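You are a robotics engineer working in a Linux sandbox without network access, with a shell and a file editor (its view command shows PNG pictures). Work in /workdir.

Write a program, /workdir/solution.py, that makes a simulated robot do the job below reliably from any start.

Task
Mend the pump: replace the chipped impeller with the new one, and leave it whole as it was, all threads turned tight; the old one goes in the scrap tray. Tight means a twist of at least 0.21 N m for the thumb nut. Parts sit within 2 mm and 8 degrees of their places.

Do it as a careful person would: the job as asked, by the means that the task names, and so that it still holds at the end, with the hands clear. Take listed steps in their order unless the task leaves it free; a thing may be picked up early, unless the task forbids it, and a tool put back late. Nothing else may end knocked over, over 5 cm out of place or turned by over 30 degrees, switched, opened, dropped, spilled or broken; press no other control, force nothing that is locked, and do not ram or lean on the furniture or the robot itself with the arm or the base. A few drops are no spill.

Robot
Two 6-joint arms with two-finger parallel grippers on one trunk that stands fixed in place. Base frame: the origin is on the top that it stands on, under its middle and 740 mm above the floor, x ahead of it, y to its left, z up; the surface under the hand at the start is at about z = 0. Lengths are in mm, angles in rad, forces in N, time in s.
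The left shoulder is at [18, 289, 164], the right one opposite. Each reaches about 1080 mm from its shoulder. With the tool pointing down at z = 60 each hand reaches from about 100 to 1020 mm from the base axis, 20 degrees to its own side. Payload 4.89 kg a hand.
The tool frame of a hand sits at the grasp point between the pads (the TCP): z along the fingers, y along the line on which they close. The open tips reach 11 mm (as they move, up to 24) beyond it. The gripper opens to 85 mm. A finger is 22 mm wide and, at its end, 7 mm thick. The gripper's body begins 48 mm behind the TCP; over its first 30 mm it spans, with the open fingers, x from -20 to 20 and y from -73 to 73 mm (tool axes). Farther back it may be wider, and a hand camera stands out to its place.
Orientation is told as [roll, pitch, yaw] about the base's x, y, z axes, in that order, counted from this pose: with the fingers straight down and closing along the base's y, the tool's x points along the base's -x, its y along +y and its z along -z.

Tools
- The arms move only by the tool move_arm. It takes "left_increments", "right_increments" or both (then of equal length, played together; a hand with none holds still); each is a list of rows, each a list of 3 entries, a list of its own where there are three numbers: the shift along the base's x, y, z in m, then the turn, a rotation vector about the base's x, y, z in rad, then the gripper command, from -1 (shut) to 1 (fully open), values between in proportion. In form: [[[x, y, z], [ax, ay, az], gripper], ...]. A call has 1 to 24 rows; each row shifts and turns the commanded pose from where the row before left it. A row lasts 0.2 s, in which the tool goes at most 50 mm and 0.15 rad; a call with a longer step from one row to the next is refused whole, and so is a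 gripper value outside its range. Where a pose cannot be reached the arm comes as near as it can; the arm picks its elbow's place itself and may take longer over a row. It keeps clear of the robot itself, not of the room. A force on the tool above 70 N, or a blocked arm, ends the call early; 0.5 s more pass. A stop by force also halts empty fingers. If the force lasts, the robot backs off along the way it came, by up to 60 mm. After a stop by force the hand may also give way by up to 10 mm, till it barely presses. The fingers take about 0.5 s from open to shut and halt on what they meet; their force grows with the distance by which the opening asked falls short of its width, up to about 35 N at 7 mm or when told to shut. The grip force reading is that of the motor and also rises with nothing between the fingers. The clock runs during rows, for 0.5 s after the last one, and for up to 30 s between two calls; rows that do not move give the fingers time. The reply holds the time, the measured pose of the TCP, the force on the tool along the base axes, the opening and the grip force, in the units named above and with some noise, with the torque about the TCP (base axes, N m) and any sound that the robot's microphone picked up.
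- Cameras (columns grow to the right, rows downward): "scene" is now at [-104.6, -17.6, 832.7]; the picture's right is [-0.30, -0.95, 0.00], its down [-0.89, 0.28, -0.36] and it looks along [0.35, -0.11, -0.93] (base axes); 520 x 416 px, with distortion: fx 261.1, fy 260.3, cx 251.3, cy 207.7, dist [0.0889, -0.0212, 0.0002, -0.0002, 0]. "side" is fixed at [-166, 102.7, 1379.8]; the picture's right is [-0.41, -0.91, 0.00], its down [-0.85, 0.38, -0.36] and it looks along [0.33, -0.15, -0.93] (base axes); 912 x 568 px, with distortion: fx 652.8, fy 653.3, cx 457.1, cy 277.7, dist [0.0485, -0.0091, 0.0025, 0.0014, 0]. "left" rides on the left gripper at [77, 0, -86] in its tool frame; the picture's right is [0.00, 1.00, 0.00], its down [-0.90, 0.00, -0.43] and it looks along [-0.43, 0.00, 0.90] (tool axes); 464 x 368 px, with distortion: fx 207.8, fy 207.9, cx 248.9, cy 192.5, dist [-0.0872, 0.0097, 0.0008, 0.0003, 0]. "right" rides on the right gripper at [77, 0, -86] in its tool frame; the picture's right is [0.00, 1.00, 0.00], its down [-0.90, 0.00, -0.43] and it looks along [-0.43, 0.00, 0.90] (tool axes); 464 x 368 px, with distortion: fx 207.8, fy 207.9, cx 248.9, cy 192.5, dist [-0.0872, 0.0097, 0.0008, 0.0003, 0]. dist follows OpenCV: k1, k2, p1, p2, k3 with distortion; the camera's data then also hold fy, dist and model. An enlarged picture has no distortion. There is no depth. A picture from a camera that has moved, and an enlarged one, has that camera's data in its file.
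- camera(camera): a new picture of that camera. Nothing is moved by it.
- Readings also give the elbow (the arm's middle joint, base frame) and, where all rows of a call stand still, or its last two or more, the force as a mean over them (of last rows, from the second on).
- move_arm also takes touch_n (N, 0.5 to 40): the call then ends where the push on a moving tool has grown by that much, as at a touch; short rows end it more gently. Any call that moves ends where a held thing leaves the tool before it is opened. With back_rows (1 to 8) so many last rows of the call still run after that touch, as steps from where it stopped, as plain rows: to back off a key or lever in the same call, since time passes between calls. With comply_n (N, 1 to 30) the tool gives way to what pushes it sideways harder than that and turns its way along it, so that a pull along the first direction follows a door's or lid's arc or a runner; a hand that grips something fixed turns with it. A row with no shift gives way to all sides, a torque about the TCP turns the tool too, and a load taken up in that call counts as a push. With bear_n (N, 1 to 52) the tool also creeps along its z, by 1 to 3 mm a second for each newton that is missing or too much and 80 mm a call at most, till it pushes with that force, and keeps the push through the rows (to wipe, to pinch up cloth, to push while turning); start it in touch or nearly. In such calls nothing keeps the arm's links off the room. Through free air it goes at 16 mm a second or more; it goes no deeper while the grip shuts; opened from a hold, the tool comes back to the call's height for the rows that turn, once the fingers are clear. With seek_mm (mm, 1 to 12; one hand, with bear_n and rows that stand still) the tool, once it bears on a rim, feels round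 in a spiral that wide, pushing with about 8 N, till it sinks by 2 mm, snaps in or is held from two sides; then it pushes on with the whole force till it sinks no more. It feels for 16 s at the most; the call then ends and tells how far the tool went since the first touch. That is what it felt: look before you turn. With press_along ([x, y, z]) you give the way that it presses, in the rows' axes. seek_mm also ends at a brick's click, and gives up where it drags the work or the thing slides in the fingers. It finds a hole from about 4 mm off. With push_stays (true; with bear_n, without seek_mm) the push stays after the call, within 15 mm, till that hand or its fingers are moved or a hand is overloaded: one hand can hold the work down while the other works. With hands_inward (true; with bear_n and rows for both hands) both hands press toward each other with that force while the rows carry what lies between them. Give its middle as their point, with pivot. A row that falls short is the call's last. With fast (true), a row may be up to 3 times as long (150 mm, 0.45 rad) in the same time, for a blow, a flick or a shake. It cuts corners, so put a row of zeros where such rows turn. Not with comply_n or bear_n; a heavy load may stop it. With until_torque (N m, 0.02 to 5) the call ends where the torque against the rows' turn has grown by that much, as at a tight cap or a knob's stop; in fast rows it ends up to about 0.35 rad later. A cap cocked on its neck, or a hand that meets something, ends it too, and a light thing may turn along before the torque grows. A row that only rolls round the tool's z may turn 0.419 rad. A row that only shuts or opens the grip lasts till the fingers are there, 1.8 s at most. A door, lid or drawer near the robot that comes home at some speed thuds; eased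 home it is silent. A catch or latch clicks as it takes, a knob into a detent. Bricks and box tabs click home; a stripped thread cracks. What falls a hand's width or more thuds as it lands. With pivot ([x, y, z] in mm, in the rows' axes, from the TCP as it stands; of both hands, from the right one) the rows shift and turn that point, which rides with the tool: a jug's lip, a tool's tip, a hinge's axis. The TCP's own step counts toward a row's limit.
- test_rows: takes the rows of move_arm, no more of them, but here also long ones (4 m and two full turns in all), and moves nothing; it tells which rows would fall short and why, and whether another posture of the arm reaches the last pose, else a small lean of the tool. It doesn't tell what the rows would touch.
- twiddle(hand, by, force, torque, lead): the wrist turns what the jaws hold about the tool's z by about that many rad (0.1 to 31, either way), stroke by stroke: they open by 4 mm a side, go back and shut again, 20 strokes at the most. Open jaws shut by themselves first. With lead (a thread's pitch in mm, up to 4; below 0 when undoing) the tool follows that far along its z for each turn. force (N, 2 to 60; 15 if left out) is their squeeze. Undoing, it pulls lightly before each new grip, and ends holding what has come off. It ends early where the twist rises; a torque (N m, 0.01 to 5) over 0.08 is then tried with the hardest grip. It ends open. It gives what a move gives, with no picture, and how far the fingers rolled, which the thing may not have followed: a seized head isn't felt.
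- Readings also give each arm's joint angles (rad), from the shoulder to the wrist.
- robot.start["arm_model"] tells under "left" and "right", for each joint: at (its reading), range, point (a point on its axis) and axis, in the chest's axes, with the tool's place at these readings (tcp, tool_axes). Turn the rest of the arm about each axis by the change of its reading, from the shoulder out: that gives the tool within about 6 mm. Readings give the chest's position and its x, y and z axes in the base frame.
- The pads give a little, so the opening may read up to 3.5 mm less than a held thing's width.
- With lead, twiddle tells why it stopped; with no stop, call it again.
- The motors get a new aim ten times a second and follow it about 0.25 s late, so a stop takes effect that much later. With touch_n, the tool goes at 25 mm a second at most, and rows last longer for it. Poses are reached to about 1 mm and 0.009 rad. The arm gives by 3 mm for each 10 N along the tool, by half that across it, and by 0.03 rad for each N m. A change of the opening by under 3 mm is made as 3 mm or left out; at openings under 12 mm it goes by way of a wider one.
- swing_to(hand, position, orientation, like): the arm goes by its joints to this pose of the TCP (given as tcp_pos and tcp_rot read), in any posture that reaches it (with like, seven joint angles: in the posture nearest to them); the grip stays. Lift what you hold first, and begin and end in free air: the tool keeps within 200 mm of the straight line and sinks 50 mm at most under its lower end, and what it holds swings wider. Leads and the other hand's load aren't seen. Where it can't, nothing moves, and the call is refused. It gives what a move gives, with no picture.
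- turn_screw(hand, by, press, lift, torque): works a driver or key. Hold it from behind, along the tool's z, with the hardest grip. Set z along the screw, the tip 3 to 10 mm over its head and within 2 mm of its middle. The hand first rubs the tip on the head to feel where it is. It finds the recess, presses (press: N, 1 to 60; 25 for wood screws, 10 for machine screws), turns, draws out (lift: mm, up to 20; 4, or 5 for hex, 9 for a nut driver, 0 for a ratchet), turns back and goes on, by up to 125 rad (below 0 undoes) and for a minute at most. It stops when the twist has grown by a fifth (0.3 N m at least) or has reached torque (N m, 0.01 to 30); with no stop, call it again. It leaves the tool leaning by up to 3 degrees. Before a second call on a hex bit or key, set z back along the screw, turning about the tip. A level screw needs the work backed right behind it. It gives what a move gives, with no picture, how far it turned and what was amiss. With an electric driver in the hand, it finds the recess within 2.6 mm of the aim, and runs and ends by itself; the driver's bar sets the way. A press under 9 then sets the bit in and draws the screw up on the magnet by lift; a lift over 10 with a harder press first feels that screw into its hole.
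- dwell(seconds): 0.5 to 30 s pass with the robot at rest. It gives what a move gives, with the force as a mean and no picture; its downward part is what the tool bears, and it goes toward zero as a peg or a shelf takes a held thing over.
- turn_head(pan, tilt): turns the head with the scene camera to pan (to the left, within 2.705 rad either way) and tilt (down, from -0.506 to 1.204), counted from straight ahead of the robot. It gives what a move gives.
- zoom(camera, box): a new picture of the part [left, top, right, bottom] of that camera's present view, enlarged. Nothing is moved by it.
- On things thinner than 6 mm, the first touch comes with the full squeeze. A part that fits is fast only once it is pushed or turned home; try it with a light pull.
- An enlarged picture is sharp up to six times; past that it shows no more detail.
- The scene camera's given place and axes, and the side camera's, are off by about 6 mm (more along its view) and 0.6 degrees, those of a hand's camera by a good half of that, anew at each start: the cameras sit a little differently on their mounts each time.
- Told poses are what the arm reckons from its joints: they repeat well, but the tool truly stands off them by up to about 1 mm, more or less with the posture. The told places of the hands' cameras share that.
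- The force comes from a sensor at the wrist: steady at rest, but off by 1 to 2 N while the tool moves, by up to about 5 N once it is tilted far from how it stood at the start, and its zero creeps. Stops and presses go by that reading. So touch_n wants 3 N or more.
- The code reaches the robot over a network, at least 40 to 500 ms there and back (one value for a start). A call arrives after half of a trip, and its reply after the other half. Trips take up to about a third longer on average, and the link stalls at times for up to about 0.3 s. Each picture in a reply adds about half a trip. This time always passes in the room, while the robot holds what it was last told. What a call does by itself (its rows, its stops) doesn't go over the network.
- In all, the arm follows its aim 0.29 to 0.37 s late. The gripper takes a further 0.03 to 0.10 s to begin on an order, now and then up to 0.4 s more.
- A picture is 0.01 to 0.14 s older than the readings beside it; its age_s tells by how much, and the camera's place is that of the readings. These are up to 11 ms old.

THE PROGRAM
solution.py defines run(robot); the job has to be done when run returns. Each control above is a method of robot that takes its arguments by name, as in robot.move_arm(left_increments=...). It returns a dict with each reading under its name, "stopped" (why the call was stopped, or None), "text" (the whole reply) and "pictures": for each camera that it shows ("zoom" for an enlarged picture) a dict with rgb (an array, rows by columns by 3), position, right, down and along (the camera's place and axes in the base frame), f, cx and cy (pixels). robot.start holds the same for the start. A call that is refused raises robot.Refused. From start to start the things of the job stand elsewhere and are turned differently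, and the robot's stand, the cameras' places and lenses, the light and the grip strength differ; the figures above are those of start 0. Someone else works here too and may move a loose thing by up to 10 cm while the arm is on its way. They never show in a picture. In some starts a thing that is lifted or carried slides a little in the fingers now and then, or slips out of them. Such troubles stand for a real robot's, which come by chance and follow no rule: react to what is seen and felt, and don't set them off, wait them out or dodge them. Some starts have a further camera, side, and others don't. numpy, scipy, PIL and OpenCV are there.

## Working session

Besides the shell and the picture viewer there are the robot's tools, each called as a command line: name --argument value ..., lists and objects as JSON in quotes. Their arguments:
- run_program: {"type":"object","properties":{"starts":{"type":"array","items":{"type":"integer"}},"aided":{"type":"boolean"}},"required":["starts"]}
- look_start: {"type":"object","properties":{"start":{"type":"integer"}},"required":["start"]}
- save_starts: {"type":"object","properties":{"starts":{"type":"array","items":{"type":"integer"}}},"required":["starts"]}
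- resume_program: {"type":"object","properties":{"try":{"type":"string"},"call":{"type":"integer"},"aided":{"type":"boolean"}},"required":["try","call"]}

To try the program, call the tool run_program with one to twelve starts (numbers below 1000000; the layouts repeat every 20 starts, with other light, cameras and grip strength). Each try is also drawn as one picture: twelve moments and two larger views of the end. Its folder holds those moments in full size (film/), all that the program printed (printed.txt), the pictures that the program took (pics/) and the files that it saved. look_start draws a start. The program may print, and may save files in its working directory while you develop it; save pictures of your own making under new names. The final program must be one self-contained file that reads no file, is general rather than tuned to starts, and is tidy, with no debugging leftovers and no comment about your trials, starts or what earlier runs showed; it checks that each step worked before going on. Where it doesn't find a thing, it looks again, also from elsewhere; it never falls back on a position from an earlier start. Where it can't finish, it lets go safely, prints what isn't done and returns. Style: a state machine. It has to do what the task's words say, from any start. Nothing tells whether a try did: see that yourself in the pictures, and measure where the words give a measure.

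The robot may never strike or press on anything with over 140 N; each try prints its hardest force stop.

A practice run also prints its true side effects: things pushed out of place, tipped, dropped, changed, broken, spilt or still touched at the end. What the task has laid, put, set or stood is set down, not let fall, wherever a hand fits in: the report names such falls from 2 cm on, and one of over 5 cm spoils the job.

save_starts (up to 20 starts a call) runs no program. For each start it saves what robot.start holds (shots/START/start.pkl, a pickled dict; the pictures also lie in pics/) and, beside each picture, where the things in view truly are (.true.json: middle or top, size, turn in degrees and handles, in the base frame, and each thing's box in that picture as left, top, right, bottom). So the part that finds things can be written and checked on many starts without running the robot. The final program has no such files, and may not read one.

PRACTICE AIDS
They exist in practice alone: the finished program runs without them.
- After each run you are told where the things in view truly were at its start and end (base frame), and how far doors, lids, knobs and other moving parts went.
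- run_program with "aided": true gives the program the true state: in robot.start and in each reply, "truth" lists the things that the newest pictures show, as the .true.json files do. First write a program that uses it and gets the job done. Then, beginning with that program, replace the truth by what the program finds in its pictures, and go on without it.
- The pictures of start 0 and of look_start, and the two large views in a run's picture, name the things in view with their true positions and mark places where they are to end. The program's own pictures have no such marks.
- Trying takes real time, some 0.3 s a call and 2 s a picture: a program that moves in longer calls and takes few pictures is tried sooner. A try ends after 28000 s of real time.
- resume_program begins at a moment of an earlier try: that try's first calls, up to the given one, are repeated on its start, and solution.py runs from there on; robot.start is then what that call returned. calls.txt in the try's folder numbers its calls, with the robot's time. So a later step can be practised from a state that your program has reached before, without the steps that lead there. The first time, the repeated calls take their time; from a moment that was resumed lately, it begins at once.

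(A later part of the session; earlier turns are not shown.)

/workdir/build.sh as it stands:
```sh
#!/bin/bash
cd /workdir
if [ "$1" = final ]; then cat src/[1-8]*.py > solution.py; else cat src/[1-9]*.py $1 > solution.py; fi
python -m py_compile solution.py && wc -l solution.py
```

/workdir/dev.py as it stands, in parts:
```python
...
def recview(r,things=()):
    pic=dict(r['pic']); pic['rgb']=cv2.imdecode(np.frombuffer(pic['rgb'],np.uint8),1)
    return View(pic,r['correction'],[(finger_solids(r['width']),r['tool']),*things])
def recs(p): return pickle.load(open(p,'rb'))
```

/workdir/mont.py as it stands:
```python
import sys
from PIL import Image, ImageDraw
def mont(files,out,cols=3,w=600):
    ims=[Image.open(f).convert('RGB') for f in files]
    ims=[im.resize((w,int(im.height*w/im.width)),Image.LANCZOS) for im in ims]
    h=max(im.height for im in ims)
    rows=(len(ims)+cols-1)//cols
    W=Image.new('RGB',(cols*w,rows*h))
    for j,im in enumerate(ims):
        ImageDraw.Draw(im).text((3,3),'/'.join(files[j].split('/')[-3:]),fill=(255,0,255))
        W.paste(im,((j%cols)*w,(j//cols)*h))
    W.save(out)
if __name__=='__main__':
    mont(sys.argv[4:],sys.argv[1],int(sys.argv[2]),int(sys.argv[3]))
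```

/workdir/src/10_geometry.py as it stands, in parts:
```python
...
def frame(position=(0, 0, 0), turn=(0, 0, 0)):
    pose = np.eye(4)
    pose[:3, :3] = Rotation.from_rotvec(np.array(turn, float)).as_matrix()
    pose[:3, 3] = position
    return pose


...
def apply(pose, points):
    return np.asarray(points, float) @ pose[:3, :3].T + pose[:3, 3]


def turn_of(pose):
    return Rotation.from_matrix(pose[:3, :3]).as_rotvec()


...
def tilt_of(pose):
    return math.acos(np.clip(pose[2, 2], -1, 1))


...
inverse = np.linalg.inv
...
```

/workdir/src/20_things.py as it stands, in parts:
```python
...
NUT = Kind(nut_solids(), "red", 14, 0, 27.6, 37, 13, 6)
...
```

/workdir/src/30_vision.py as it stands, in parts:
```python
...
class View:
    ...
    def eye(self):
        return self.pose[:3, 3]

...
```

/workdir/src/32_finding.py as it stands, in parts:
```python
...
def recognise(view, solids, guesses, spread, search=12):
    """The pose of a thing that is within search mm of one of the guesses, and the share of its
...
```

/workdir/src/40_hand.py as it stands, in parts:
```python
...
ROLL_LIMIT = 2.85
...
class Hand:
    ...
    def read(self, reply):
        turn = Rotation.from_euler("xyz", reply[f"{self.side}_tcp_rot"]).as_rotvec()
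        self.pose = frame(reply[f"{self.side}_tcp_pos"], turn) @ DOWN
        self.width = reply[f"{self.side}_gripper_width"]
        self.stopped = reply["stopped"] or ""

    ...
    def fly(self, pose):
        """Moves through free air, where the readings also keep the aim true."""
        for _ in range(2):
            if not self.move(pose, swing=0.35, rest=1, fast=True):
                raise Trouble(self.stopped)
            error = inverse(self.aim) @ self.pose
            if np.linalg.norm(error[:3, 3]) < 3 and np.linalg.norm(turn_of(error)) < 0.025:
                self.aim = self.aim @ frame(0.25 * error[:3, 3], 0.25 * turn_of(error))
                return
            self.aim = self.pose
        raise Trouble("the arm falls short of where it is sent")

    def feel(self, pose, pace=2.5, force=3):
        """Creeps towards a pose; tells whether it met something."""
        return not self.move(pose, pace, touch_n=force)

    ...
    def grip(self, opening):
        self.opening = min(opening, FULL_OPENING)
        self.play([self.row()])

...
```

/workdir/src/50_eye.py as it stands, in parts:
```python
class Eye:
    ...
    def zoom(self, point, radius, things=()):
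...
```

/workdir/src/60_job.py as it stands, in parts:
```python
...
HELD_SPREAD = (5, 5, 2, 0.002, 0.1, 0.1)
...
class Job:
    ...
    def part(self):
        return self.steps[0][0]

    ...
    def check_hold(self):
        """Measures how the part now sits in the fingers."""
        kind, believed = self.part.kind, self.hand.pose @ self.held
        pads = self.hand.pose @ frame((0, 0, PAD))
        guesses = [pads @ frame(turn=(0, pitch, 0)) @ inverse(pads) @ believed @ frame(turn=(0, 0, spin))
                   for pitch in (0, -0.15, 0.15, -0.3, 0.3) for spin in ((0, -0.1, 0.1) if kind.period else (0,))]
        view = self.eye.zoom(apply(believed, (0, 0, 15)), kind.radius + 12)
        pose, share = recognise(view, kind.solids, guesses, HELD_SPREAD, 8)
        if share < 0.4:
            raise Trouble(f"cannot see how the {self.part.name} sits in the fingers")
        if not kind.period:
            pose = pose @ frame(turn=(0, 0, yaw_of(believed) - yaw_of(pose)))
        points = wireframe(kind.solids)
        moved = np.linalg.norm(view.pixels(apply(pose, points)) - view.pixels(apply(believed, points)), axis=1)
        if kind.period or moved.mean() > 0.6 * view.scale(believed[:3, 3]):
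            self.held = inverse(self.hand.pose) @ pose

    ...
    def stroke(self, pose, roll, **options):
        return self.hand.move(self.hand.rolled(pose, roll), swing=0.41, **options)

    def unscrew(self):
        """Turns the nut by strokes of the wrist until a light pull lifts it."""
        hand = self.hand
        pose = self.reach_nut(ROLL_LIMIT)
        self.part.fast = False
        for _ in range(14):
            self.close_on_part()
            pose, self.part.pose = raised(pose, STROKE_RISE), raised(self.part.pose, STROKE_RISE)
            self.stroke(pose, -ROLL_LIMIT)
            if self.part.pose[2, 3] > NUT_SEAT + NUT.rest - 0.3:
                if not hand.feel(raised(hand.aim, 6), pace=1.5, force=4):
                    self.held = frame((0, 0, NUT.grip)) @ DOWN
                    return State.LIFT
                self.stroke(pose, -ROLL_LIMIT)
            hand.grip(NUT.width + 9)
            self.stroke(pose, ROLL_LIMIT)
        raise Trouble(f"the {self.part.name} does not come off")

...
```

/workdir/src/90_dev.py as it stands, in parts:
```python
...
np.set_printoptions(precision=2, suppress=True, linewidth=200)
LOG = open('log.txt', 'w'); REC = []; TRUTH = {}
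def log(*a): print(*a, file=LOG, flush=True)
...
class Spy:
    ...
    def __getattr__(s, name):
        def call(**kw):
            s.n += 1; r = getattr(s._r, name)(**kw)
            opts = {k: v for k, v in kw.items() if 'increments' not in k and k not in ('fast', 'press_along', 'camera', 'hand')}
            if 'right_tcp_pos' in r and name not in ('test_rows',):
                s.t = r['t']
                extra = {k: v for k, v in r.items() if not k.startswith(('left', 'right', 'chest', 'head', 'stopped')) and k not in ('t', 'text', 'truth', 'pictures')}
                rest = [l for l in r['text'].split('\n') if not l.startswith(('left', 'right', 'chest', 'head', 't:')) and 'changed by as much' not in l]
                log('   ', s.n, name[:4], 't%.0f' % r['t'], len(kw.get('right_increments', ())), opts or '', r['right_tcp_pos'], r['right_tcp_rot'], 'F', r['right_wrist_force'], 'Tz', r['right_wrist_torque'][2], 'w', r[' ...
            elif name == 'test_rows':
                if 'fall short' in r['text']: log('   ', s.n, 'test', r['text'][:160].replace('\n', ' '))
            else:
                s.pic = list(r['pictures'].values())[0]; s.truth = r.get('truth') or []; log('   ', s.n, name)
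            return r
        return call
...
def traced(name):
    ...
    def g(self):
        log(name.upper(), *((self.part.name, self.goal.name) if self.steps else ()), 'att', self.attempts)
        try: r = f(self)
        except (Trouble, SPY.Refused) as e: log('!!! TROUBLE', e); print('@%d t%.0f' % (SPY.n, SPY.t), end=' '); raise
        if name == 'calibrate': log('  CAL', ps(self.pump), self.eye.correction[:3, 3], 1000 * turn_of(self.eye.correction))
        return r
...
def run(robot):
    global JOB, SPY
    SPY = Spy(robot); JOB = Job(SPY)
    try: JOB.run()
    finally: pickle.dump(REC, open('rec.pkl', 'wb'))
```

View /tmp/a.png

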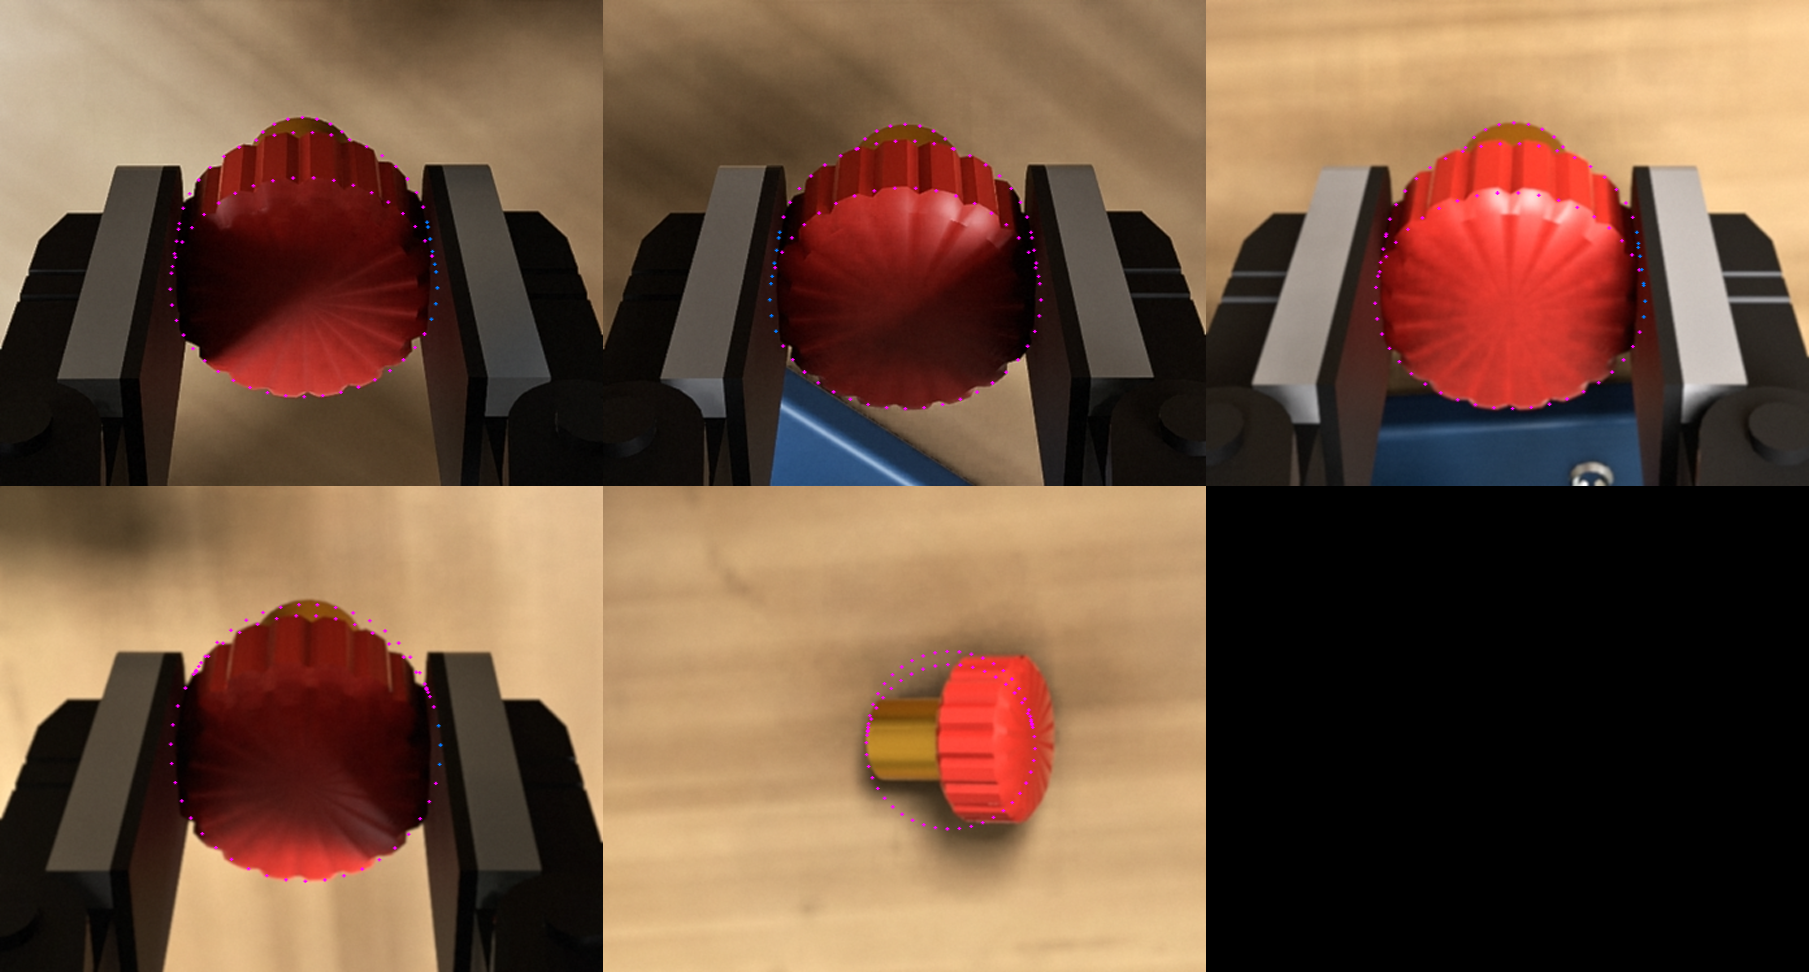

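```bash
cd /workdir && cat > /tmp/t.py <<'E'
exec(open('/workdir/dev.py').read())
for s in (0,1):
  R=recs(f'data/r015/rec{s}.pkl')
  for r in R:
    if 'nut' in r['part'] and r['spread']==HELD_SPREAD:
        v=recview(r); t=min([t for t in r['truth'] if 'nut' in t['name']],key=lambda t:np.linalg.norm(t['centre']-r['pose'][:3,3]))
        print(s,r['n'],'true in tool',apply(inverse(r['tool']),t['centre']))
        for sp in (HELD_SPREAD,(5,5,5,.002,.01,.1),(1,1,5,.002,.01,.1)):
          for g in r['guesses'][:1 if sp!=HELD_SPREAD else 5]:
            p,sh=recognise(v,NUT.solids,[g],sp,8)
            print('   ',sp,apply(inverse(r['tool'])@p,(0,0,13.75)),round(math.degrees(tilt_of(p)),1),round(sh,2))
E
python /tmp/t.py; grep -n "" data/r015/log1.txt | sed -n 100,118p | cut -c1-200;  grep -n "" data/r015/log0.txt | sed -n 55,74p | cut -c1-200
```

```text
0 67 true in tool [-0.31   0.603 25.902]
    (5, 5, 2, 0.002, 0.1, 0.1) [ 0.383  0.589 24.894] 0.4 0.87
    (5, 5, 2, 0.002, 0.1, 0.1) [-0.528  0.618 24.056] 19.0 0.79
    (5, 5, 2, 0.002, 0.1, 0.1) [ 0.35   0.599 24.92 ] 0.7 0.82
    (5, 5, 2, 0.002, 0.1, 0.1) [-1.265  0.581 24.131] 22.6 0.82
    (5, 5, 2, 0.002, 0.1, 0.1) [ 0.467  1.6   23.984] 13.7 0.53
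    (5, 5, 5, 0.002, 0.01, 0.1) [ 0.241  0.585 25.117] 0.3 0.87
    (1, 1, 5, 0.002, 0.01, 0.1) [ 1.284  0.651 23.576] 0.2 0.86
0 115 true in tool [-0.732  0.068 23.202]
    (5, 5, 2, 0.002, 0.1, 0.1) [ 0.397 -0.513 23.129] 0.3 0.92
    (5, 5, 2, 0.002, 0.1, 0.1) [ 0.384 -0.51  23.134] 0.1 0.92
    (5, 5, 2, 0.002, 0.1, 0.1) [ 0.391 -0.519 23.144] 0.4 0.93
    (5, 5, 2, 0.002, 0.1, 0.1) [-1.649 -0.42  23.143] 22.8 0.76
    (5, 5, 2, 0.002, 0.1, 0.1) [-3.606 -0.453 26.355] 16.7 0.61
    (5, 5, 5, 0.002, 0.01, 0.1) [ 0.393 -0.514 23.105] 0.0 0.9
    (1, 1, 5, 0.002, 0.01, 0.1) [ 0.459 -0.52  23.004] 0.0 0.87
1 69 true in tool [-0.861  0.296 23.306]
    (5, 5, 2, 0.002, 0.1, 0.1) [-0.062  0.363 23.258] 0.0 0.88
    (5, 5, 2, 0.002, 0.1, 0.1) [-0.085  0.377 23.278] 0.2 0.85
    (5, 5, 2, 0.002, 0.1, 0.1) [-0.403  0.393 23.636] 1.0 0.89
    (5, 5, 2, 0.002, 0.1, 0.1) [-0.737  0.859 22.204] 20.5 0.79
    (5, 5, 2, 0.002, 0.1, 0.1) [-3.223  0.942 25.288] 17.3 0.56
    (5, 5, 5, 0.002, 0.01, 0.1) [-0.071  0.359 23.254] 0.2 0.85
    (1, 1, 5, 0.002, 0.01, 0.1) [-0.049  0.348 23.222] 0.2 0.86
1 119 true in tool [ 0.304 -0.2   25.799]
    (5, 5, 2, 0.002, 0.1, 0.1) [-0.321  0.231 24.962] 0.1 0.81
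    (5, 5, 2, 0.002, 0.1, 0.1) [-1.114  0.34  24.079] 19.1 0.75
    (5, 5, 2, 0.002, 0.1, 0.1) [-0.283  0.245 24.927] 0.2 0.78
    (5, 5, 2, 0.002, 0.1, 0.1) [-1.381  0.477 23.989] 21.8 0.82
    (5, 5, 2, 0.002, 0.1, 0.1) [ 1.507  0.455 23.269] 6.3 0.62
    (5, 5, 5, 0.002, 0.01, 0.1) [-0.638  0.151 25.541] 0.2 0.78
    (1, 1, 5, 0.002, 0.01, 0.1) [ 0.222  0.261 24.184] 0.2 0.81
100:    90 move t179 1  [235.2, 101.7, 128.7] [-0.002, -0.002, -1.85] F [-1.7, 0.9, 1.6] Tz -0.01 w 28.1 38.3  
101:    91 move t182 14  [235.5, 101.6, 129.5] [-0.003, 0.002, -2.433] F [0.2, -0.2, -0.5] Tz -0.06 w 28.1 37.6  
102:    92 move t184 1  [235.6, 101.5, 130.6] [-0.003, 0.002, -2.431] F [0.0, -0.4, 0.7] Tz -0.03 w 36.4 0.1  
103:    93 move t188 14  [235.6, 101.5, 130.2] [-0.003, -0.004, -1.848] F [0.1, -0.1, 0.4] Tz -0.01 w 36.4 0.0  
104:    94 move t189 1  [235.2, 101.6, 130.3] [-0.003, -0.004, -1.848] F [0.0, 0.1, 0.7] Tz 0.0 w 27.6 38.0  
105:    95 move t193 14  [235.4, 101.3, 131.1] [-0.004, -0.004, -2.433] F [-1.1, -0.9, 0.4] Tz -0.04 w 27.6 37.8  
106:    96 move t194 1  [235.4, 101.3, 131.1] [-0.004, -0.004, -2.431] F [-0.4, -0.7, 0.2] Tz 0.0 w 37.2 0.1  
107:    97 move t198 14  [235.4, 101.2, 131.4] [-0.005, -0.002, -1.852] F [0.1, -0.5, 1.0] Tz -0.02 w 37.2 0.0  
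108:    98 move t199 1  [235.2, 101.3, 131.5] [-0.005, -0.002, -1.852] F [-1.3, 0.4, 1.6] Tz -0.01 w 28.1 37.8  
109:    99 move t203 14  [235.4, 101.2, 132.5] [-0.007, 0.0, -2.433] F [-1.3, -3.3, 0.9] Tz -0.04 w 28.1 38.1  
110:    100 move t205 1  [235.4, 101.2, 132.5] [-0.007, 0.0, -2.43] F [-0.2, 0.0, 0.9] Tz -0.01 w 36.4 0.0  
111:    101 move t209 14  [235.3, 101.6, 132.7] [-0.006, -0.002, -1.852] F [-0.3, -0.3, 1.0] Tz -0.02 w 36.4 0.0  
112:    102 move t210 1  [235.3, 101.6, 132.8] [-0.005, 0.0, -1.854] F [-1.1, -0.1, 1.6] Tz 0.0 w 27.1 37.6  
113:    103 move t214 14  [235.4, 101.4, 133.5] [-0.005, -0.002, -2.433] F [-0.6, -3.1, 0.8] Tz -0.04 w 27.1 37.9  
114:    104 move t215 1  [235.2, 101.2, 134.6] [-0.005, -0.004, -2.43] F [0.2, -0.3, 1.0] Tz -0.03 w 36.4 0.1  
115:    105 move t219 14  [235.2, 101.2, 134.2] [-0.003, -0.003, -1.848] F [0.2, -0.4, 1.0] Tz -0.02 w 36.4 0.1  
116:    106 move t220 1  [234.9, 101.3, 134.4] [-0.003, -0.003, -1.848] F [-1.3, 0.5, 1.0] Tz -0.02 w 28.1 38.1  
117:    107 move t224 14  [235.2, 101.4, 135.5] [-0.004, 0.001, -2.431] F [0.1, 0.4, 0.9] Tz -0.03 w 28.1 37.4  
118:    108 move t225 1  [235.2, 101.4, 135.6] [-0.004, 0.001, -2.431] F [0.0, 0.3, 1.2] Tz -0.03 w 36.4 0.0  
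55:    50 move t89 1  [266.4, -26.7, 132.2] [0.0, 0.002, -2.072] F [-1.3, 4.2, -0.4] Tz 0.0 w 27.2 34.5  
56:    51 move t93 14  [266.7, -26.5, 133.0] [0.002, 0.0, -2.651] F [0.1, 2.2, -0.4] Tz -0.04 w 27.2 34.7  
57:    52 move t94 1  [267.7, -27.2, 134.1] [0.002, 0.0, -2.651] F [0.2, 0.2, 0.1] Tz -0.02 w 36.4 0.0  
58:    53 move t98 14  [267.7, -27.3, 133.6] [0.007, -0.002, -2.072] F [0.2, -0.4, -0.1] Tz -0.01 w 36.4 0.1  
59:    54 move t99 1  [266.3, -26.6, 134.0] [0.003, 0.0, -2.072] F [0.1, 1.8, 0.9] Tz -0.01 w 28.0 34.3  
60:    55 move t102 14  [266.7, -26.7, 134.7] [0.007, -0.002, -2.651] F [0.0, 2.3, 0.2] Tz -0.04 w 28.0 34.8  
61:    56 move t104 1  [267.6, -27.1, 134.7] [0.005, -0.002, -2.651] F [1.0, 0.0, 0.0] Tz 0.0 w 36.4 0.0  
62:    57 move t107 14  [267.0, -27.0, 135.0] [0.002, -0.003, -2.071] F [0.7, -0.1, -0.3] Tz -0.01 w 36.4 0.0  
63:    58 move t108 1  [266.5, -26.6, 135.1] [-0.002, -0.003, -2.073] F [-1.5, 1.0, -0.1] Tz 0.01 w 27.6 35.3  
64:    59 move t112 14  [266.7, -27.3, 136.6] [0.002, -0.005, -2.651] F [0.4, 0.9, -0.7] Tz -0.01 w 27.6 35.1  
65:    60 move t114 5 {'touch_n': 4} [266.8, -27.0, 142.2] [0.002, -0.005, -2.653] F [0.7, 0.1, -0.6] Tz -0.02 w 27.6 35.2  
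66:LIFT right thumb nut BENCH att 1
67:    61 move t116 8  [266.7, -27.4, 170.2] [0.002, -0.005, -2.653] F [1.0, -0.4, -0.6] Tz -0.02 w 27.6 34.4  
68:SET_DOWN right thumb nut BENCH att 1
69:    63 move t117 2  [266.6, -27.3, 198.7] [0.0, -0.001, -2.653] F [0.5, -0.2, -0.2] Tz -0.02 w 27.6 35.0  
70:    64 move t118 2  [266.8, -27.4, 194.4] [0.0, -0.001, -2.653] F [0.5, 0.5, 0.2] Tz -0.01 w 27.6 35.0  
71:    65 move t120 5  [139.7, 40.0, 194.2] [0.002, 0.003, -2.354] F [0.9, -0.8, -1.3] Tz -0.01 w 27.6 34.6  
72:    66 move t122 4  [139.7, 39.7, 66.9] [0.004, 0.001, -2.354] F [1.2, -0.3, 0.0] Tz 0.01 w 27.6 34.8  
73:    67 zoom
74:  SEE 67 thumb nut [140.6 39.5 28.3 y-134.7 t0.4] share 0.87 guess [139.8 39.6 29.9 y-134.9 t0.2] 5 0.1s TRUE err [0.47 0.5  1.26] z27.0 y57.0 t0
```

```bash
cd /workdir && for s in 0 1; do awk '/^UNSCREW/{p=1;print ""} /^SET_DOWN/{p=0} p&&/move/{match($0,/\[[-0-9., ]*\]/); a=substr($0,RSTART+1,RLENGTH-2); split(a,q,", "); printf "%s:%s ", $4, q[3]}' data/r015/log$s.txt; done; echo; sed -n 48,56p runs/015_start0/calls.txt | cut -c1-400
```

```text
7:195.1 3:142.6 4:126.8 1:127.0 14:128.0 1:127.8 14:128.1 1:128.3 14:129.2 1:129.0 14:129.3 1:129.3 14:130.5 1:131.5 14:131.1 1:131.1 14:132.2 1:132.1 14:132.2 1:132.2 14:133.0 1:134.1 14:133.6 1:134.0 14:134.7 1:134.7 14:135.0 1:135.1 14:136.6 5:142.2 8:170.2 
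7:194.7 3:143.6 5:127.6 1:127.7 14:128.5 1:128.5 14:128.9 1:129.0 14:130.0 1:130.0 14:130.2 1:130.4 14:131.3 1:132.4 14:132.0 1:132.1 14:133.0 1:133.0 14:132.9 1:133.1 14:134.1 1:135.2 14:134.8 1:134.9 14:135.8 5:135.8 1:135.8 1:135.7 14:132.7 1:132.8 14:134.1 5:139.9 8:168.0 
7:194.5 3:143.0 4:127.6 1:127.8 14:128.7 1:128.7 14:128.4 1:128.5 14:129.4 1:129.4 14:130.3 1:130.6 14:131.5 1:131.4 14:131.4 1:131.6 14:132.4 1:133.6 14:133.4 1:133.5 14:134.2 1:134.3 14:134.0 1:134.0 14:135.2 5:135.1 1:135.1 1:135.1 14:132.8 1:132.9 14:134.1 5:140.2 8:168.7 
7:195.0 3:142.0 5:125.9 1:126.1 14:126.9 1:126.9 14:127.4 1:127.2 14:128.2 1:128.2 14:128.6 1:128.7 14:129.5 1:130.6 14:130.2 1:130.3 14:131.1 1:131.1 14:131.4 1:131.5 14:132.5 1:132.5 14:132.7 1:132.8 14:133.5 1:134.6 14:134.2 1:134.4 14:135.5 1:135.6 14:135.2 1:135.3 14:136.8 5:142.9 8:171.1 
48 84.7 s move_arm
49 88.2 s move_arm
50 89.4 s move_arm
51 92.9 s move_arm
52 94.1 s move_arm
53 97.7 s move_arm
54 98.8 s move_arm
55 102.4 s move_arm
56 103.5 s move_arm
```

```bash
cd /workdir && python - <<'E'
import re
def sub(f,a,b,n=1):
    s=open(f).read(); assert s.count(a)>=1,(f,a); open(f,'w').write(s.replace(a,b))
f='src/40_hand.py'
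sub(f,'''                self.aim = self.aim @ frame(0.25 * error[:3, 3], 0.25 * turn_of(error))
                return
''','''                return self.trim(0.25)
''')
sub(f,'''    def feel(self''','''    def trim(self, share):
        """Draws the aim towards the measured pose, which is only right while nothing pushes."""
        error = inverse(self.aim) @ self.pose
        self.aim = self.aim @ frame(share * error[:3, 3], share * turn_of(error))

    def feel(self''')
f='src/60_job.py'
sub(f,'''        guesses = [pads @ frame(turn=(0, pitch, 0)) @ inverse(pads) @ believed @ frame(turn=(0, 0, spin))
                   for pitch in (0, -0.15, 0.15, -0.3, 0.3) for spin in ((0, -0.1, 0.1) if kind.period else (0,))]
        view = self.eye.zoom(apply(believed, (0, 0, 15)), kind.radius + 12)
        pose, share = recognise(view, kind.solids, guesses, HELD_SPREAD, 8)
        if share < 0.4:
''','''        view = self.eye.zoom(apply(believed, (0, 0, 15)), kind.radius + 12)
        for pitches in ((0,), (0, -0.15, 0.15, -0.3, 0.3)):
            guesses = [pads @ frame(turn=(0, pitch, 0)) @ inverse(pads) @ believed @ frame(turn=(0, 0, spin))
                       for pitch in pitches for spin in ((0, -0.1, 0.1) if kind.period else (0,))]
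            pose, share = recognise(view, kind.solids, guesses, HELD_SPREAD, 8)
            if share > 0.7:
                break
        if share < 0.4:
''')
sub(f,'''            hand.grip(NUT.width + 9)
            self.stroke(pose, ROLL_LIMIT)
''','''            self.wind_back(pose, ROLL_LIMIT)
''')
sub(f,'''            hand.grip(NUT.width + 9)
            self.stroke(pose, -ROLL_LIMIT)
''','''            self.wind_back(pose, -ROLL_LIMIT)
''')
sub(f,'''    def unscrew(self''','''    def wind_back(self, pose, roll):
        self.hand.grip(NUT.width + 9)
        self.hand.trim(0.5)
        self.stroke(pose, roll)
        self.hand.trim(0.25)

    def unscrew(self''')
f='src/90_dev.py'
sub(f,'''print('@%d t%.0f' % (SPY.n, SPY.t), end=' '); raise''','''print('@%d t%.0f' % (SPY.n, SPY.t), end=' '); self.attempts += 4 * ('cannot find' in str(e)); raise''')
sub(f,'''log('   ', s.n, name)
''','''log('   ', s.n, name, *['%s%s y%.0f t%.0f;' % (t['name'][:9], t['centre'], t['yaw'], t['tilt']) for t in s.truth if 'centre' in t and name == 'camera'])
                if name == 'camera':
                    pic = dict(s.pic); pic['rgb'] = cv2.imencode('.png', np.asarray(pic['rgb'], np.uint8))[1].tobytes()
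                    WIDE.append(dict(n=s.n, pic=pic, correction=JOB.eye.correction, tool=JOB.hand.pose, width=JOB.hand.width, part=JOB.part.name, pump=JOB.pump, truth=s.truth, wood=JOB.wood, tray=JOB.tray, leaflet=JOB.leaflet))
''')
sub(f,"REC = []; ","REC = []; WIDE = []; ")
sub(f,"finally: pickle.dump(REC, open('rec.pkl', 'wb'))","finally: pickle.dump(REC, open('rec.pkl', 'wb')); pickle.dump(WIDE, open('wide.pkl', 'wb'))")
E
./build.sh
```

```text
1193 solution.py
```

run_program --starts '[2,3]' --aided true

```text
start 2: the program ran to its end; ended at 302 s after 192 calls; force stops 0; side effects: none; picture: runs/016_start2/film.png
truly, at the start (base frame, mm): new impeller middle [196.0, -66.0, 16.0], turned 97.0 degrees; fluff strainer middle [298.0, -6.0, 91.0], turned -94.0 degrees; pump cover middle [298.0, -6.0, 108.0], turned -94.0 degrees; thumb nut middle [302.0, 48.0, 104.0], turned -94.0 degrees; thumb nut middle [294.0, -60.0, 104.0], turned -94.0 degrees; chipped impeller middle [298.0, -6.0, 80.0], turned -94.0 degrees; pump scrap top [273.0, -241.0, 4.0], turned -62.0 degrees; pump leaflet middle [549.0, -43.0, 133.0], turned -103.0 degrees
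truly, at the end (base frame, mm): new impeller middle [196.0, -66.0, 16.0], turned 97.0 degrees; fluff strainer middle [401.0, 140.0, 11.0], turned -91.0 degrees; pump cover middle [140.0, 160.0, 24.0], turned -91.0 degrees; thumb nut middle [301.0, 140.0, 14.0], turned -135.0 degrees; thumb nut middle [181.0, 20.0, 14.0], turned 167.0 degrees; chipped impeller middle [298.0, -6.0, 80.0], turned -94.0 degrees; pump scrap top [273.0, -241.0, 4.0], turned -62.0 degrees; pump leaflet middle [549.0, -43.0, 133.0], turned -103.0 degrees
@176 t293 GRASP: there is no way to get the hand there for the chipped impeller
@179 t294 GRASP: there is no way to get the hand there for the chipped impeller
@182 t295 GRASP: there is no way to get the hand there for the chipped impeller
@185 t297 GRASP: there is no way to get the hand there for the chipped impeller
@188 t298 GRASP: there is no way to get the hand there for the chipped impeller
Not done: the chipped impeller is still to be put in the scrap tray.
Not done: the new impeller is still to be put in the pump.
Not done: the strainer is still to be put in the pump.
Not done: the cover is still to be put in the pump.
Not done: the right thumb nut is still to be put in the pump.
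Not done: the left thumb nut is still to be put in the pump.

start 3: the program ran to its end; ended at 314 s after 200 calls; force stops 0; side effects: none; picture: runs/016_start3/film.png
truly, at the start (base frame, mm): new impeller middle [122.0, 56.0, 16.0], turned -86.0 degrees; pump cover middle [263.0, 44.0, 108.0], turned -96.0 degrees; thumb nut middle [269.0, 97.0, 104.0], turned -96.0 degrees; thumb nut middle [257.0, -10.0, 104.0], turned -96.0 degrees; chipped impeller middle [263.0, 44.0, 80.0], turned -96.0 degrees; pump scrap top [321.0, -200.0, 4.0], turned -76.0 degrees; pump leaflet middle [567.0, 113.0, 133.0], turned -84.0 degrees; scrap tray middle [321.0, -200.0, 14.0], turned -76.0 degrees
truly, at the end (base frame, mm): new impeller middle [122.0, 56.0, 16.0], turned -86.0 degrees; fluff strainer middle [313.0, 192.0, 11.0], turned -96.0 degrees; pump cover middle [120.0, 219.0, 24.0], turned -90.0 degrees; thumb nut middle [260.0, 180.0, 14.0], turned 128.0 degrees; thumb nut middle [380.0, 100.0, 14.0], turned -91.0 degrees; chipped impeller middle [263.0, 43.0, 80.0], turned -96.0 degrees; pump scrap top [321.0, -200.0, 4.0], turned -76.0 degrees; pump leaflet middle [567.0, 113.0, 133.0], turned -84.0 degrees
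@154 t261 SET_DOWN: stopped in row 4 (right hand): the held thing left the tool; the commanded pose is now the measured one
@164 t272 GRASP: the fingers missed the strainer
@174 t283 GRASP: the fingers missed the strainer
@184 t296 GRASP: the fingers missed the strainer
@194 t307 GRASP: the fingers missed the strainer
Not done: the strainer is still to be put on the bench.
Not done: the chipped impeller is still to be put in the scrap tray.
Not done: the new impeller is still to be put in the pump.
Not done: the strainer is still to be put in the pump.
Not done: the cover is still to be put in the pump.
Not done: the right thumb nut is still to be put in the pump.
Not done: the left thumb nut is still to be put in the pump.
```

```bash
cd /workdir; awk '/^LOCATE strainer/{p=1} p' runs/016_start3/log.txt | head -48 | cut -c1-230; grep SEE runs/016_start2/log.txt | cut -c1-170| head -20; python mont.py /tmp/a.png 3 464 $(ls runs/016_start3/pics/*zoom.png | tail -8 | head -3)
```

```text
LOCATE strainer BENCH att 0
    143 move t247 7  [263.3, 44.1, 195.2] [-0.004, 0.0, -0.005] F [-0.4, -0.4, -0.2] Tz 0.01 w 85.2 0.0  
    144 zoom
  SEE 144 strainer [263.1 43.9 79.9 y-7.2 t0.7] share 0.94 guess [262.9 43.9 80.0 y-6.2 t0.0] 6 0.2s TRUE err [ 0.   -0.13 -0.06] z80.0 y-96.0 t0
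GRASP strainer BENCH att 1
    146 move t248 2  [263.1, 44.3, 195.0] [-0.004, -0.002, -0.112] F [-1.0, -0.6, 0.0] Tz 0.0 w 52.4 0.1  
    147 move t250 3  [262.8, 43.3, 139.5] [0.002, 0.0, -0.112] F [-0.5, -0.9, 0.2] Tz 0.0 w 52.4 0.0  
    148 move t252 8 {'touch_n': 4} [263.1, 43.9, 110.6] [0.002, 0.0, -0.112] F [0.0, -0.3, 0.4] Tz 0.02 w 52.4 0.0  
    149 move t254 1  [263.1, 43.9, 110.8] [0.0, 0.0, -0.11] F [0.7, -0.5, 2.7] Tz 0.01 w 36.0 39.7  
LIFT strainer BENCH att 1
    150 move t256 8  [262.9, 43.7, 138.0] [0.0, 0.0, -0.112] F [-0.5, -0.6, -0.6] Tz -0.02 w 36.0 40.2  
SET_DOWN strainer BENCH att 1
    152 move t258 3  [262.8, 43.4, 195.7] [0.0, 0.0, -0.112] F [-0.4, -0.4, -0.3] Tz -0.03 w 36.0 38.9  
    153 move t259 6  [359.9, 200.3, 195.0] [0.003, 0.016, 0.002] F [-0.4, -0.6, 0.4] Tz -0.01 w 36.0 39.7  
    154 move t261 4  [360.0, 200.3, 61.5] [-0.002, 0.012, 0.002] F [-0.5, 0.0, 0.0] Tz 0.01 w 0.0 32.1  heard: thud | stopped in row 4 (right hand): the held thing left the tool; the commanded pose is now the measured one
!!! TROUBLE stopped in row 4 (right hand): the held thing left the tool; the commanded pose is now the measured one
RECOVER strainer BENCH att 2
    155 move t262 1  [360.0, 200.4, 61.6] [0.0, 0.012, 0.0] F [-0.6, -0.3, 0.1] Tz 0.0 w 45.2 0.1  
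    156 move t264 4  [360.0, 200.2, 194.7] [0.0, 0.012, 0.0] F [-0.8, -1.1, -0.4] Tz -0.01 w 45.2 0.0  
LOCATE strainer BENCH att 2
    158 move t266 6  [263.4, 43.6, 194.7] [-0.002, 0.004, 0.0] F [-1.1, -0.2, 1.0] Tz 0.0 w 85.2 0.1  
    159 zoom
  SEE 159 strainer [263.0 43.4 82.2 y-6.6 t0.4] share 0.67 guess [262.9 43.9 80.0 y-6.2 t0.0] 6 0.2s 
GRASP strainer BENCH att 3
    161 move t267 2  [263.3, 43.7, 195.1] [-0.004, -0.005, -0.107] F [0.2, -0.8, 1.1] Tz 0.01 w 52.4 0.1  
    162 move t269 3  [263.0, 42.9, 142.6] [0.002, -0.005, -0.107] F [-0.6, -0.6, 1.1] Tz 0.01 w 52.4 0.0  
    163 move t271 8 {'touch_n': 4} [263.1, 43.2, 111.7] [0.002, -0.005, -0.107] F [-0.1, -0.5, 1.1] Tz 0.01 w 52.4 0.1  
    164 move t272 1  [263.0, 43.4, 111.9] [0.003, 0.0, -0.107] F [-0.4, 0.3, 1.6] Tz 0.02 w 15.9 40.2  
!!! TROUBLE the fingers missed the strainer
RECOVER strainer BENCH att 4
    165 move t273 1  [263.0, 43.4, 111.9] [0.003, 0.0, -0.107] F [-0.4, -0.5, 0.4] Tz 0.01 w 45.6 0.1  
    166 move t275 3  [263.1, 43.5, 194.7] [0.005, 0.0, -0.107] F [-1.2, -0.3, -0.3] Tz -0.02 w 45.6 0.0  
LOCATE strainer BENCH att 4
    168 move t276 2  [263.1, 43.5, 194.5] [0.004, 0.0, -0.005] F [-1.1, -0.1, 0.1] Tz -0.02 w 85.2 0.1  
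    169 zoom
  SEE 169 strainer [262.7 43.7 85.0 y-6.2 t0.9] share 0.61 guess [262.9 43.9 80.0 y-6.2 t0.0] 6 0.2s 
GRASP strainer BENCH att 5
    171 move t278 6  [263.1, 43.5, 194.3] [-0.002, 0.0, 1.464] F [-0.2, -0.8, 0.2] Tz 0.0 w 52.4 0.0  
    172 move t280 3  [263.1, 43.0, 144.9] [-0.002, 0.0, 1.462] F [-0.7, -1.0, 0.8] Tz 0.01 w 52.4 0.0  
    173 move t282 8 {'touch_n': 4} [263.1, 43.1, 115.5] [-0.002, 0.0, 1.462] F [-0.7, -0.5, 0.6] Tz 0.02 w 52.4 0.1  
    174 move t283 1  [263.0, 43.2, 115.6] [-0.002, 0.0, 1.462] F [-0.7, -0.6, 1.0] Tz 0.01 w 15.9 39.9  
!!! TROUBLE the fingers missed the strainer
RECOVER strainer BENCH att 6
    175 move t285 1  [263.0, 43.2, 115.6] [-0.002, 0.0, 1.462] F [-0.8, -0.6, 0.4] Tz 0.02 w 45.2 0.0  
    176 move t286 3  [262.7, 43.1, 195.5] [-0.002, 0.0, 1.462] F [-0.4, -0.8, -0.9] Tz -0.01 w 45.2 0.1  
LOCATE strainer BENCH att 6
    178 move t288 6  [262.7, 43.1, 195.5] [-0.002, 0.0, 0.0] F [-1.0, -0.8, -0.2] Tz -0.02 w 85.2 0.0  
    179 zoom
  SEE 20 new impeller [295.1 -12.5 1.0 y-2.6 t1.2] share 0.41 guess [298.1 0.6 0.0 y-8.5 t0.0] 5 0.5s 
  SEE 20 new impeller [300.0 0.2 0.5 y-3.3 t0.3] share 0.89 guess [298.1 0.6 0.0 y-8.5 t0.0] 5 0.5s 
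  SEE 28 new impeller [196.0 -66.3 -0.0 y7.6 t0.0] share 0.99 guess [200.0 -72.0 0.0 y-45.0 t0.0] 14 0.3s TRUE err [-0.01 -0.29 -0.5 ] z0.0 y97.0 t0
  SEE 31 thumb nut [294.5 -59.8 88.1 y-3.3 t0.2] share 0.97 guess [294.5 -59.8 90.0 y-3.3 t0.0] 6 0.1s TRUE err [ 0.47  0.25 -1.91] z90.0 y-94.0 t0
  SEE 75 thumb nut [180.6 20.5 30.8 y44.9 t0.7] share 0.94 guess [180.3 20.1 29.9 y44.9 t0.3] 1 0.0s TRUE err [-0.24  0.56 -0.18] z31.0 y167.0 t0
  SEE 82 thumb nut [180.4 19.8 0.0 y45.2 t0.0] share 0.94 guess [180.4 20.0 0.0 y44.9 t0.0] 1 0.1s TRUE err [-0.59 -0.24  0.  ] z0.0 y167.0 t0
  SEE 85 thumb nut [300.6 48.0 91.2 y-4.5 t0.1] share 0.93 guess [300.6 48.0 90.0 y-3.3 t0.0] 6 0.1s TRUE err [-1.37 -0.07  1.18] z90.0 y-94.0 t0
  SEE 125 thumb nut [299.8 139.4 28.6 y45.1 t0.3] share 0.96 guess [299.9 139.8 29.5 y45.1 t0.3] 1 0.1s TRUE err [-1.24  0.44  0.61] z29.0 y-135.0 t0
  SEE 132 thumb nut [300.5 140.6 0.0 y45.1 t0.0] share 0.94 guess [300.3 140.4 0.0 y45.1 t0.0] 1 0.1s TRUE err [-0.47  0.63  0.  ] z0.0 y-135.0 t0
  SEE 135 cover [297.4 -6.1 83.9 y-3.3 t0.1] share 0.83 guess [297.6 -5.9 84.0 y-3.3 t0.0] 6 0.2s TRUE err [-0.57 -0.05 -0.15] z84.0 y-94.0 t0
  SEE 146 cover [139.5 159.0 30.3 y0.2 t0.0] share 0.89 guess [139.4 159.3 30.4 y0.2 t0.1] 3 0.2s TRUE err [-0.53 -0.01  0.35] z30.0 y-91.0 t0
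  SEE 152 cover [139.9 160.2 -0.0 y0.3 t0.0] share 0.83 guess [139.8 159.9 0.0 y-89.8 t0.0] 82 1.6s TRUE err [-0.1   0.16 -0.  ] z0.0 y-91.0 t0
  SEE 155 strainer [297.8 -5.9 80.0 y-4.1 t0.8] share 0.94 guess [297.6 -5.9 80.0 y-3.3 t0.0] 6 0.2s TRUE err [-0.37  0.07 -0.01] z80.0 y-94.0 t0
  SEE 166 strainer [400.6 140.0 30.1 y-0.3 t0.1] share 0.92 guess [400.3 140.0 30.3 y-0.3 t0.1] 1 0.1s TRUE err [-0.35 -0.02  0.13] z30.0 y-91.0 t1
  SEE 173 strainer [400.0 139.9 0.0 y0.2 t0.0] share 0.96 guess [400.0 140.0 0.0 y0.2 t0.0] 1 0.1s TRUE err [-1.02 -0.11  0.  ] z0.0 y-91.0 t0
  SEE 176 chipped impeller [297.5 -5.8 63.5 y-3.1 t0.1] share 0.92 guess [297.6 -5.9 64.0 y-3.3 t0.0] 6 0.1s TRUE err [-0.43  0.19 -1.04] z64.0 y-94.0 t0
  SEE 179 chipped impeller [297.6 -5.9 63.6 y-3.1 t0.1] share 0.92 guess [297.6 -5.9 64.0 y-3.3 t0.0] 6 0.1s TRUE err [-0.42  0.13 -0.91] z64.0 y-94.0 t0
  SEE 182 chipped impeller [297.6 -5.9 63.6 y-3.2 t0.1] share 0.91 guess [297.6 -5.9 64.0 y-3.3 t0.0] 6 0.1s TRUE err [-0.42  0.14 -0.92] z64.0 y-94.0 t0
  SEE 185 chipped impeller [297.6 -5.9 63.6 y-3.1 t0.1] share 0.92 guess [297.6 -5.9 64.0 y-3.3 t0.0] 6 0.1s TRUE err [-0.42  0.13 -0.93] z64.0 y-94.0 t0
  SEE 188 chipped impeller [297.6 -5.8 63.6 y-3.1 t0.1] share 0.91 guess [297.6 -5.9 64.0 y-3.3 t0.0] 6 0.1s TRUE err [-0.42  0.22 -0.93] z64.0 y-94.0 t0
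```

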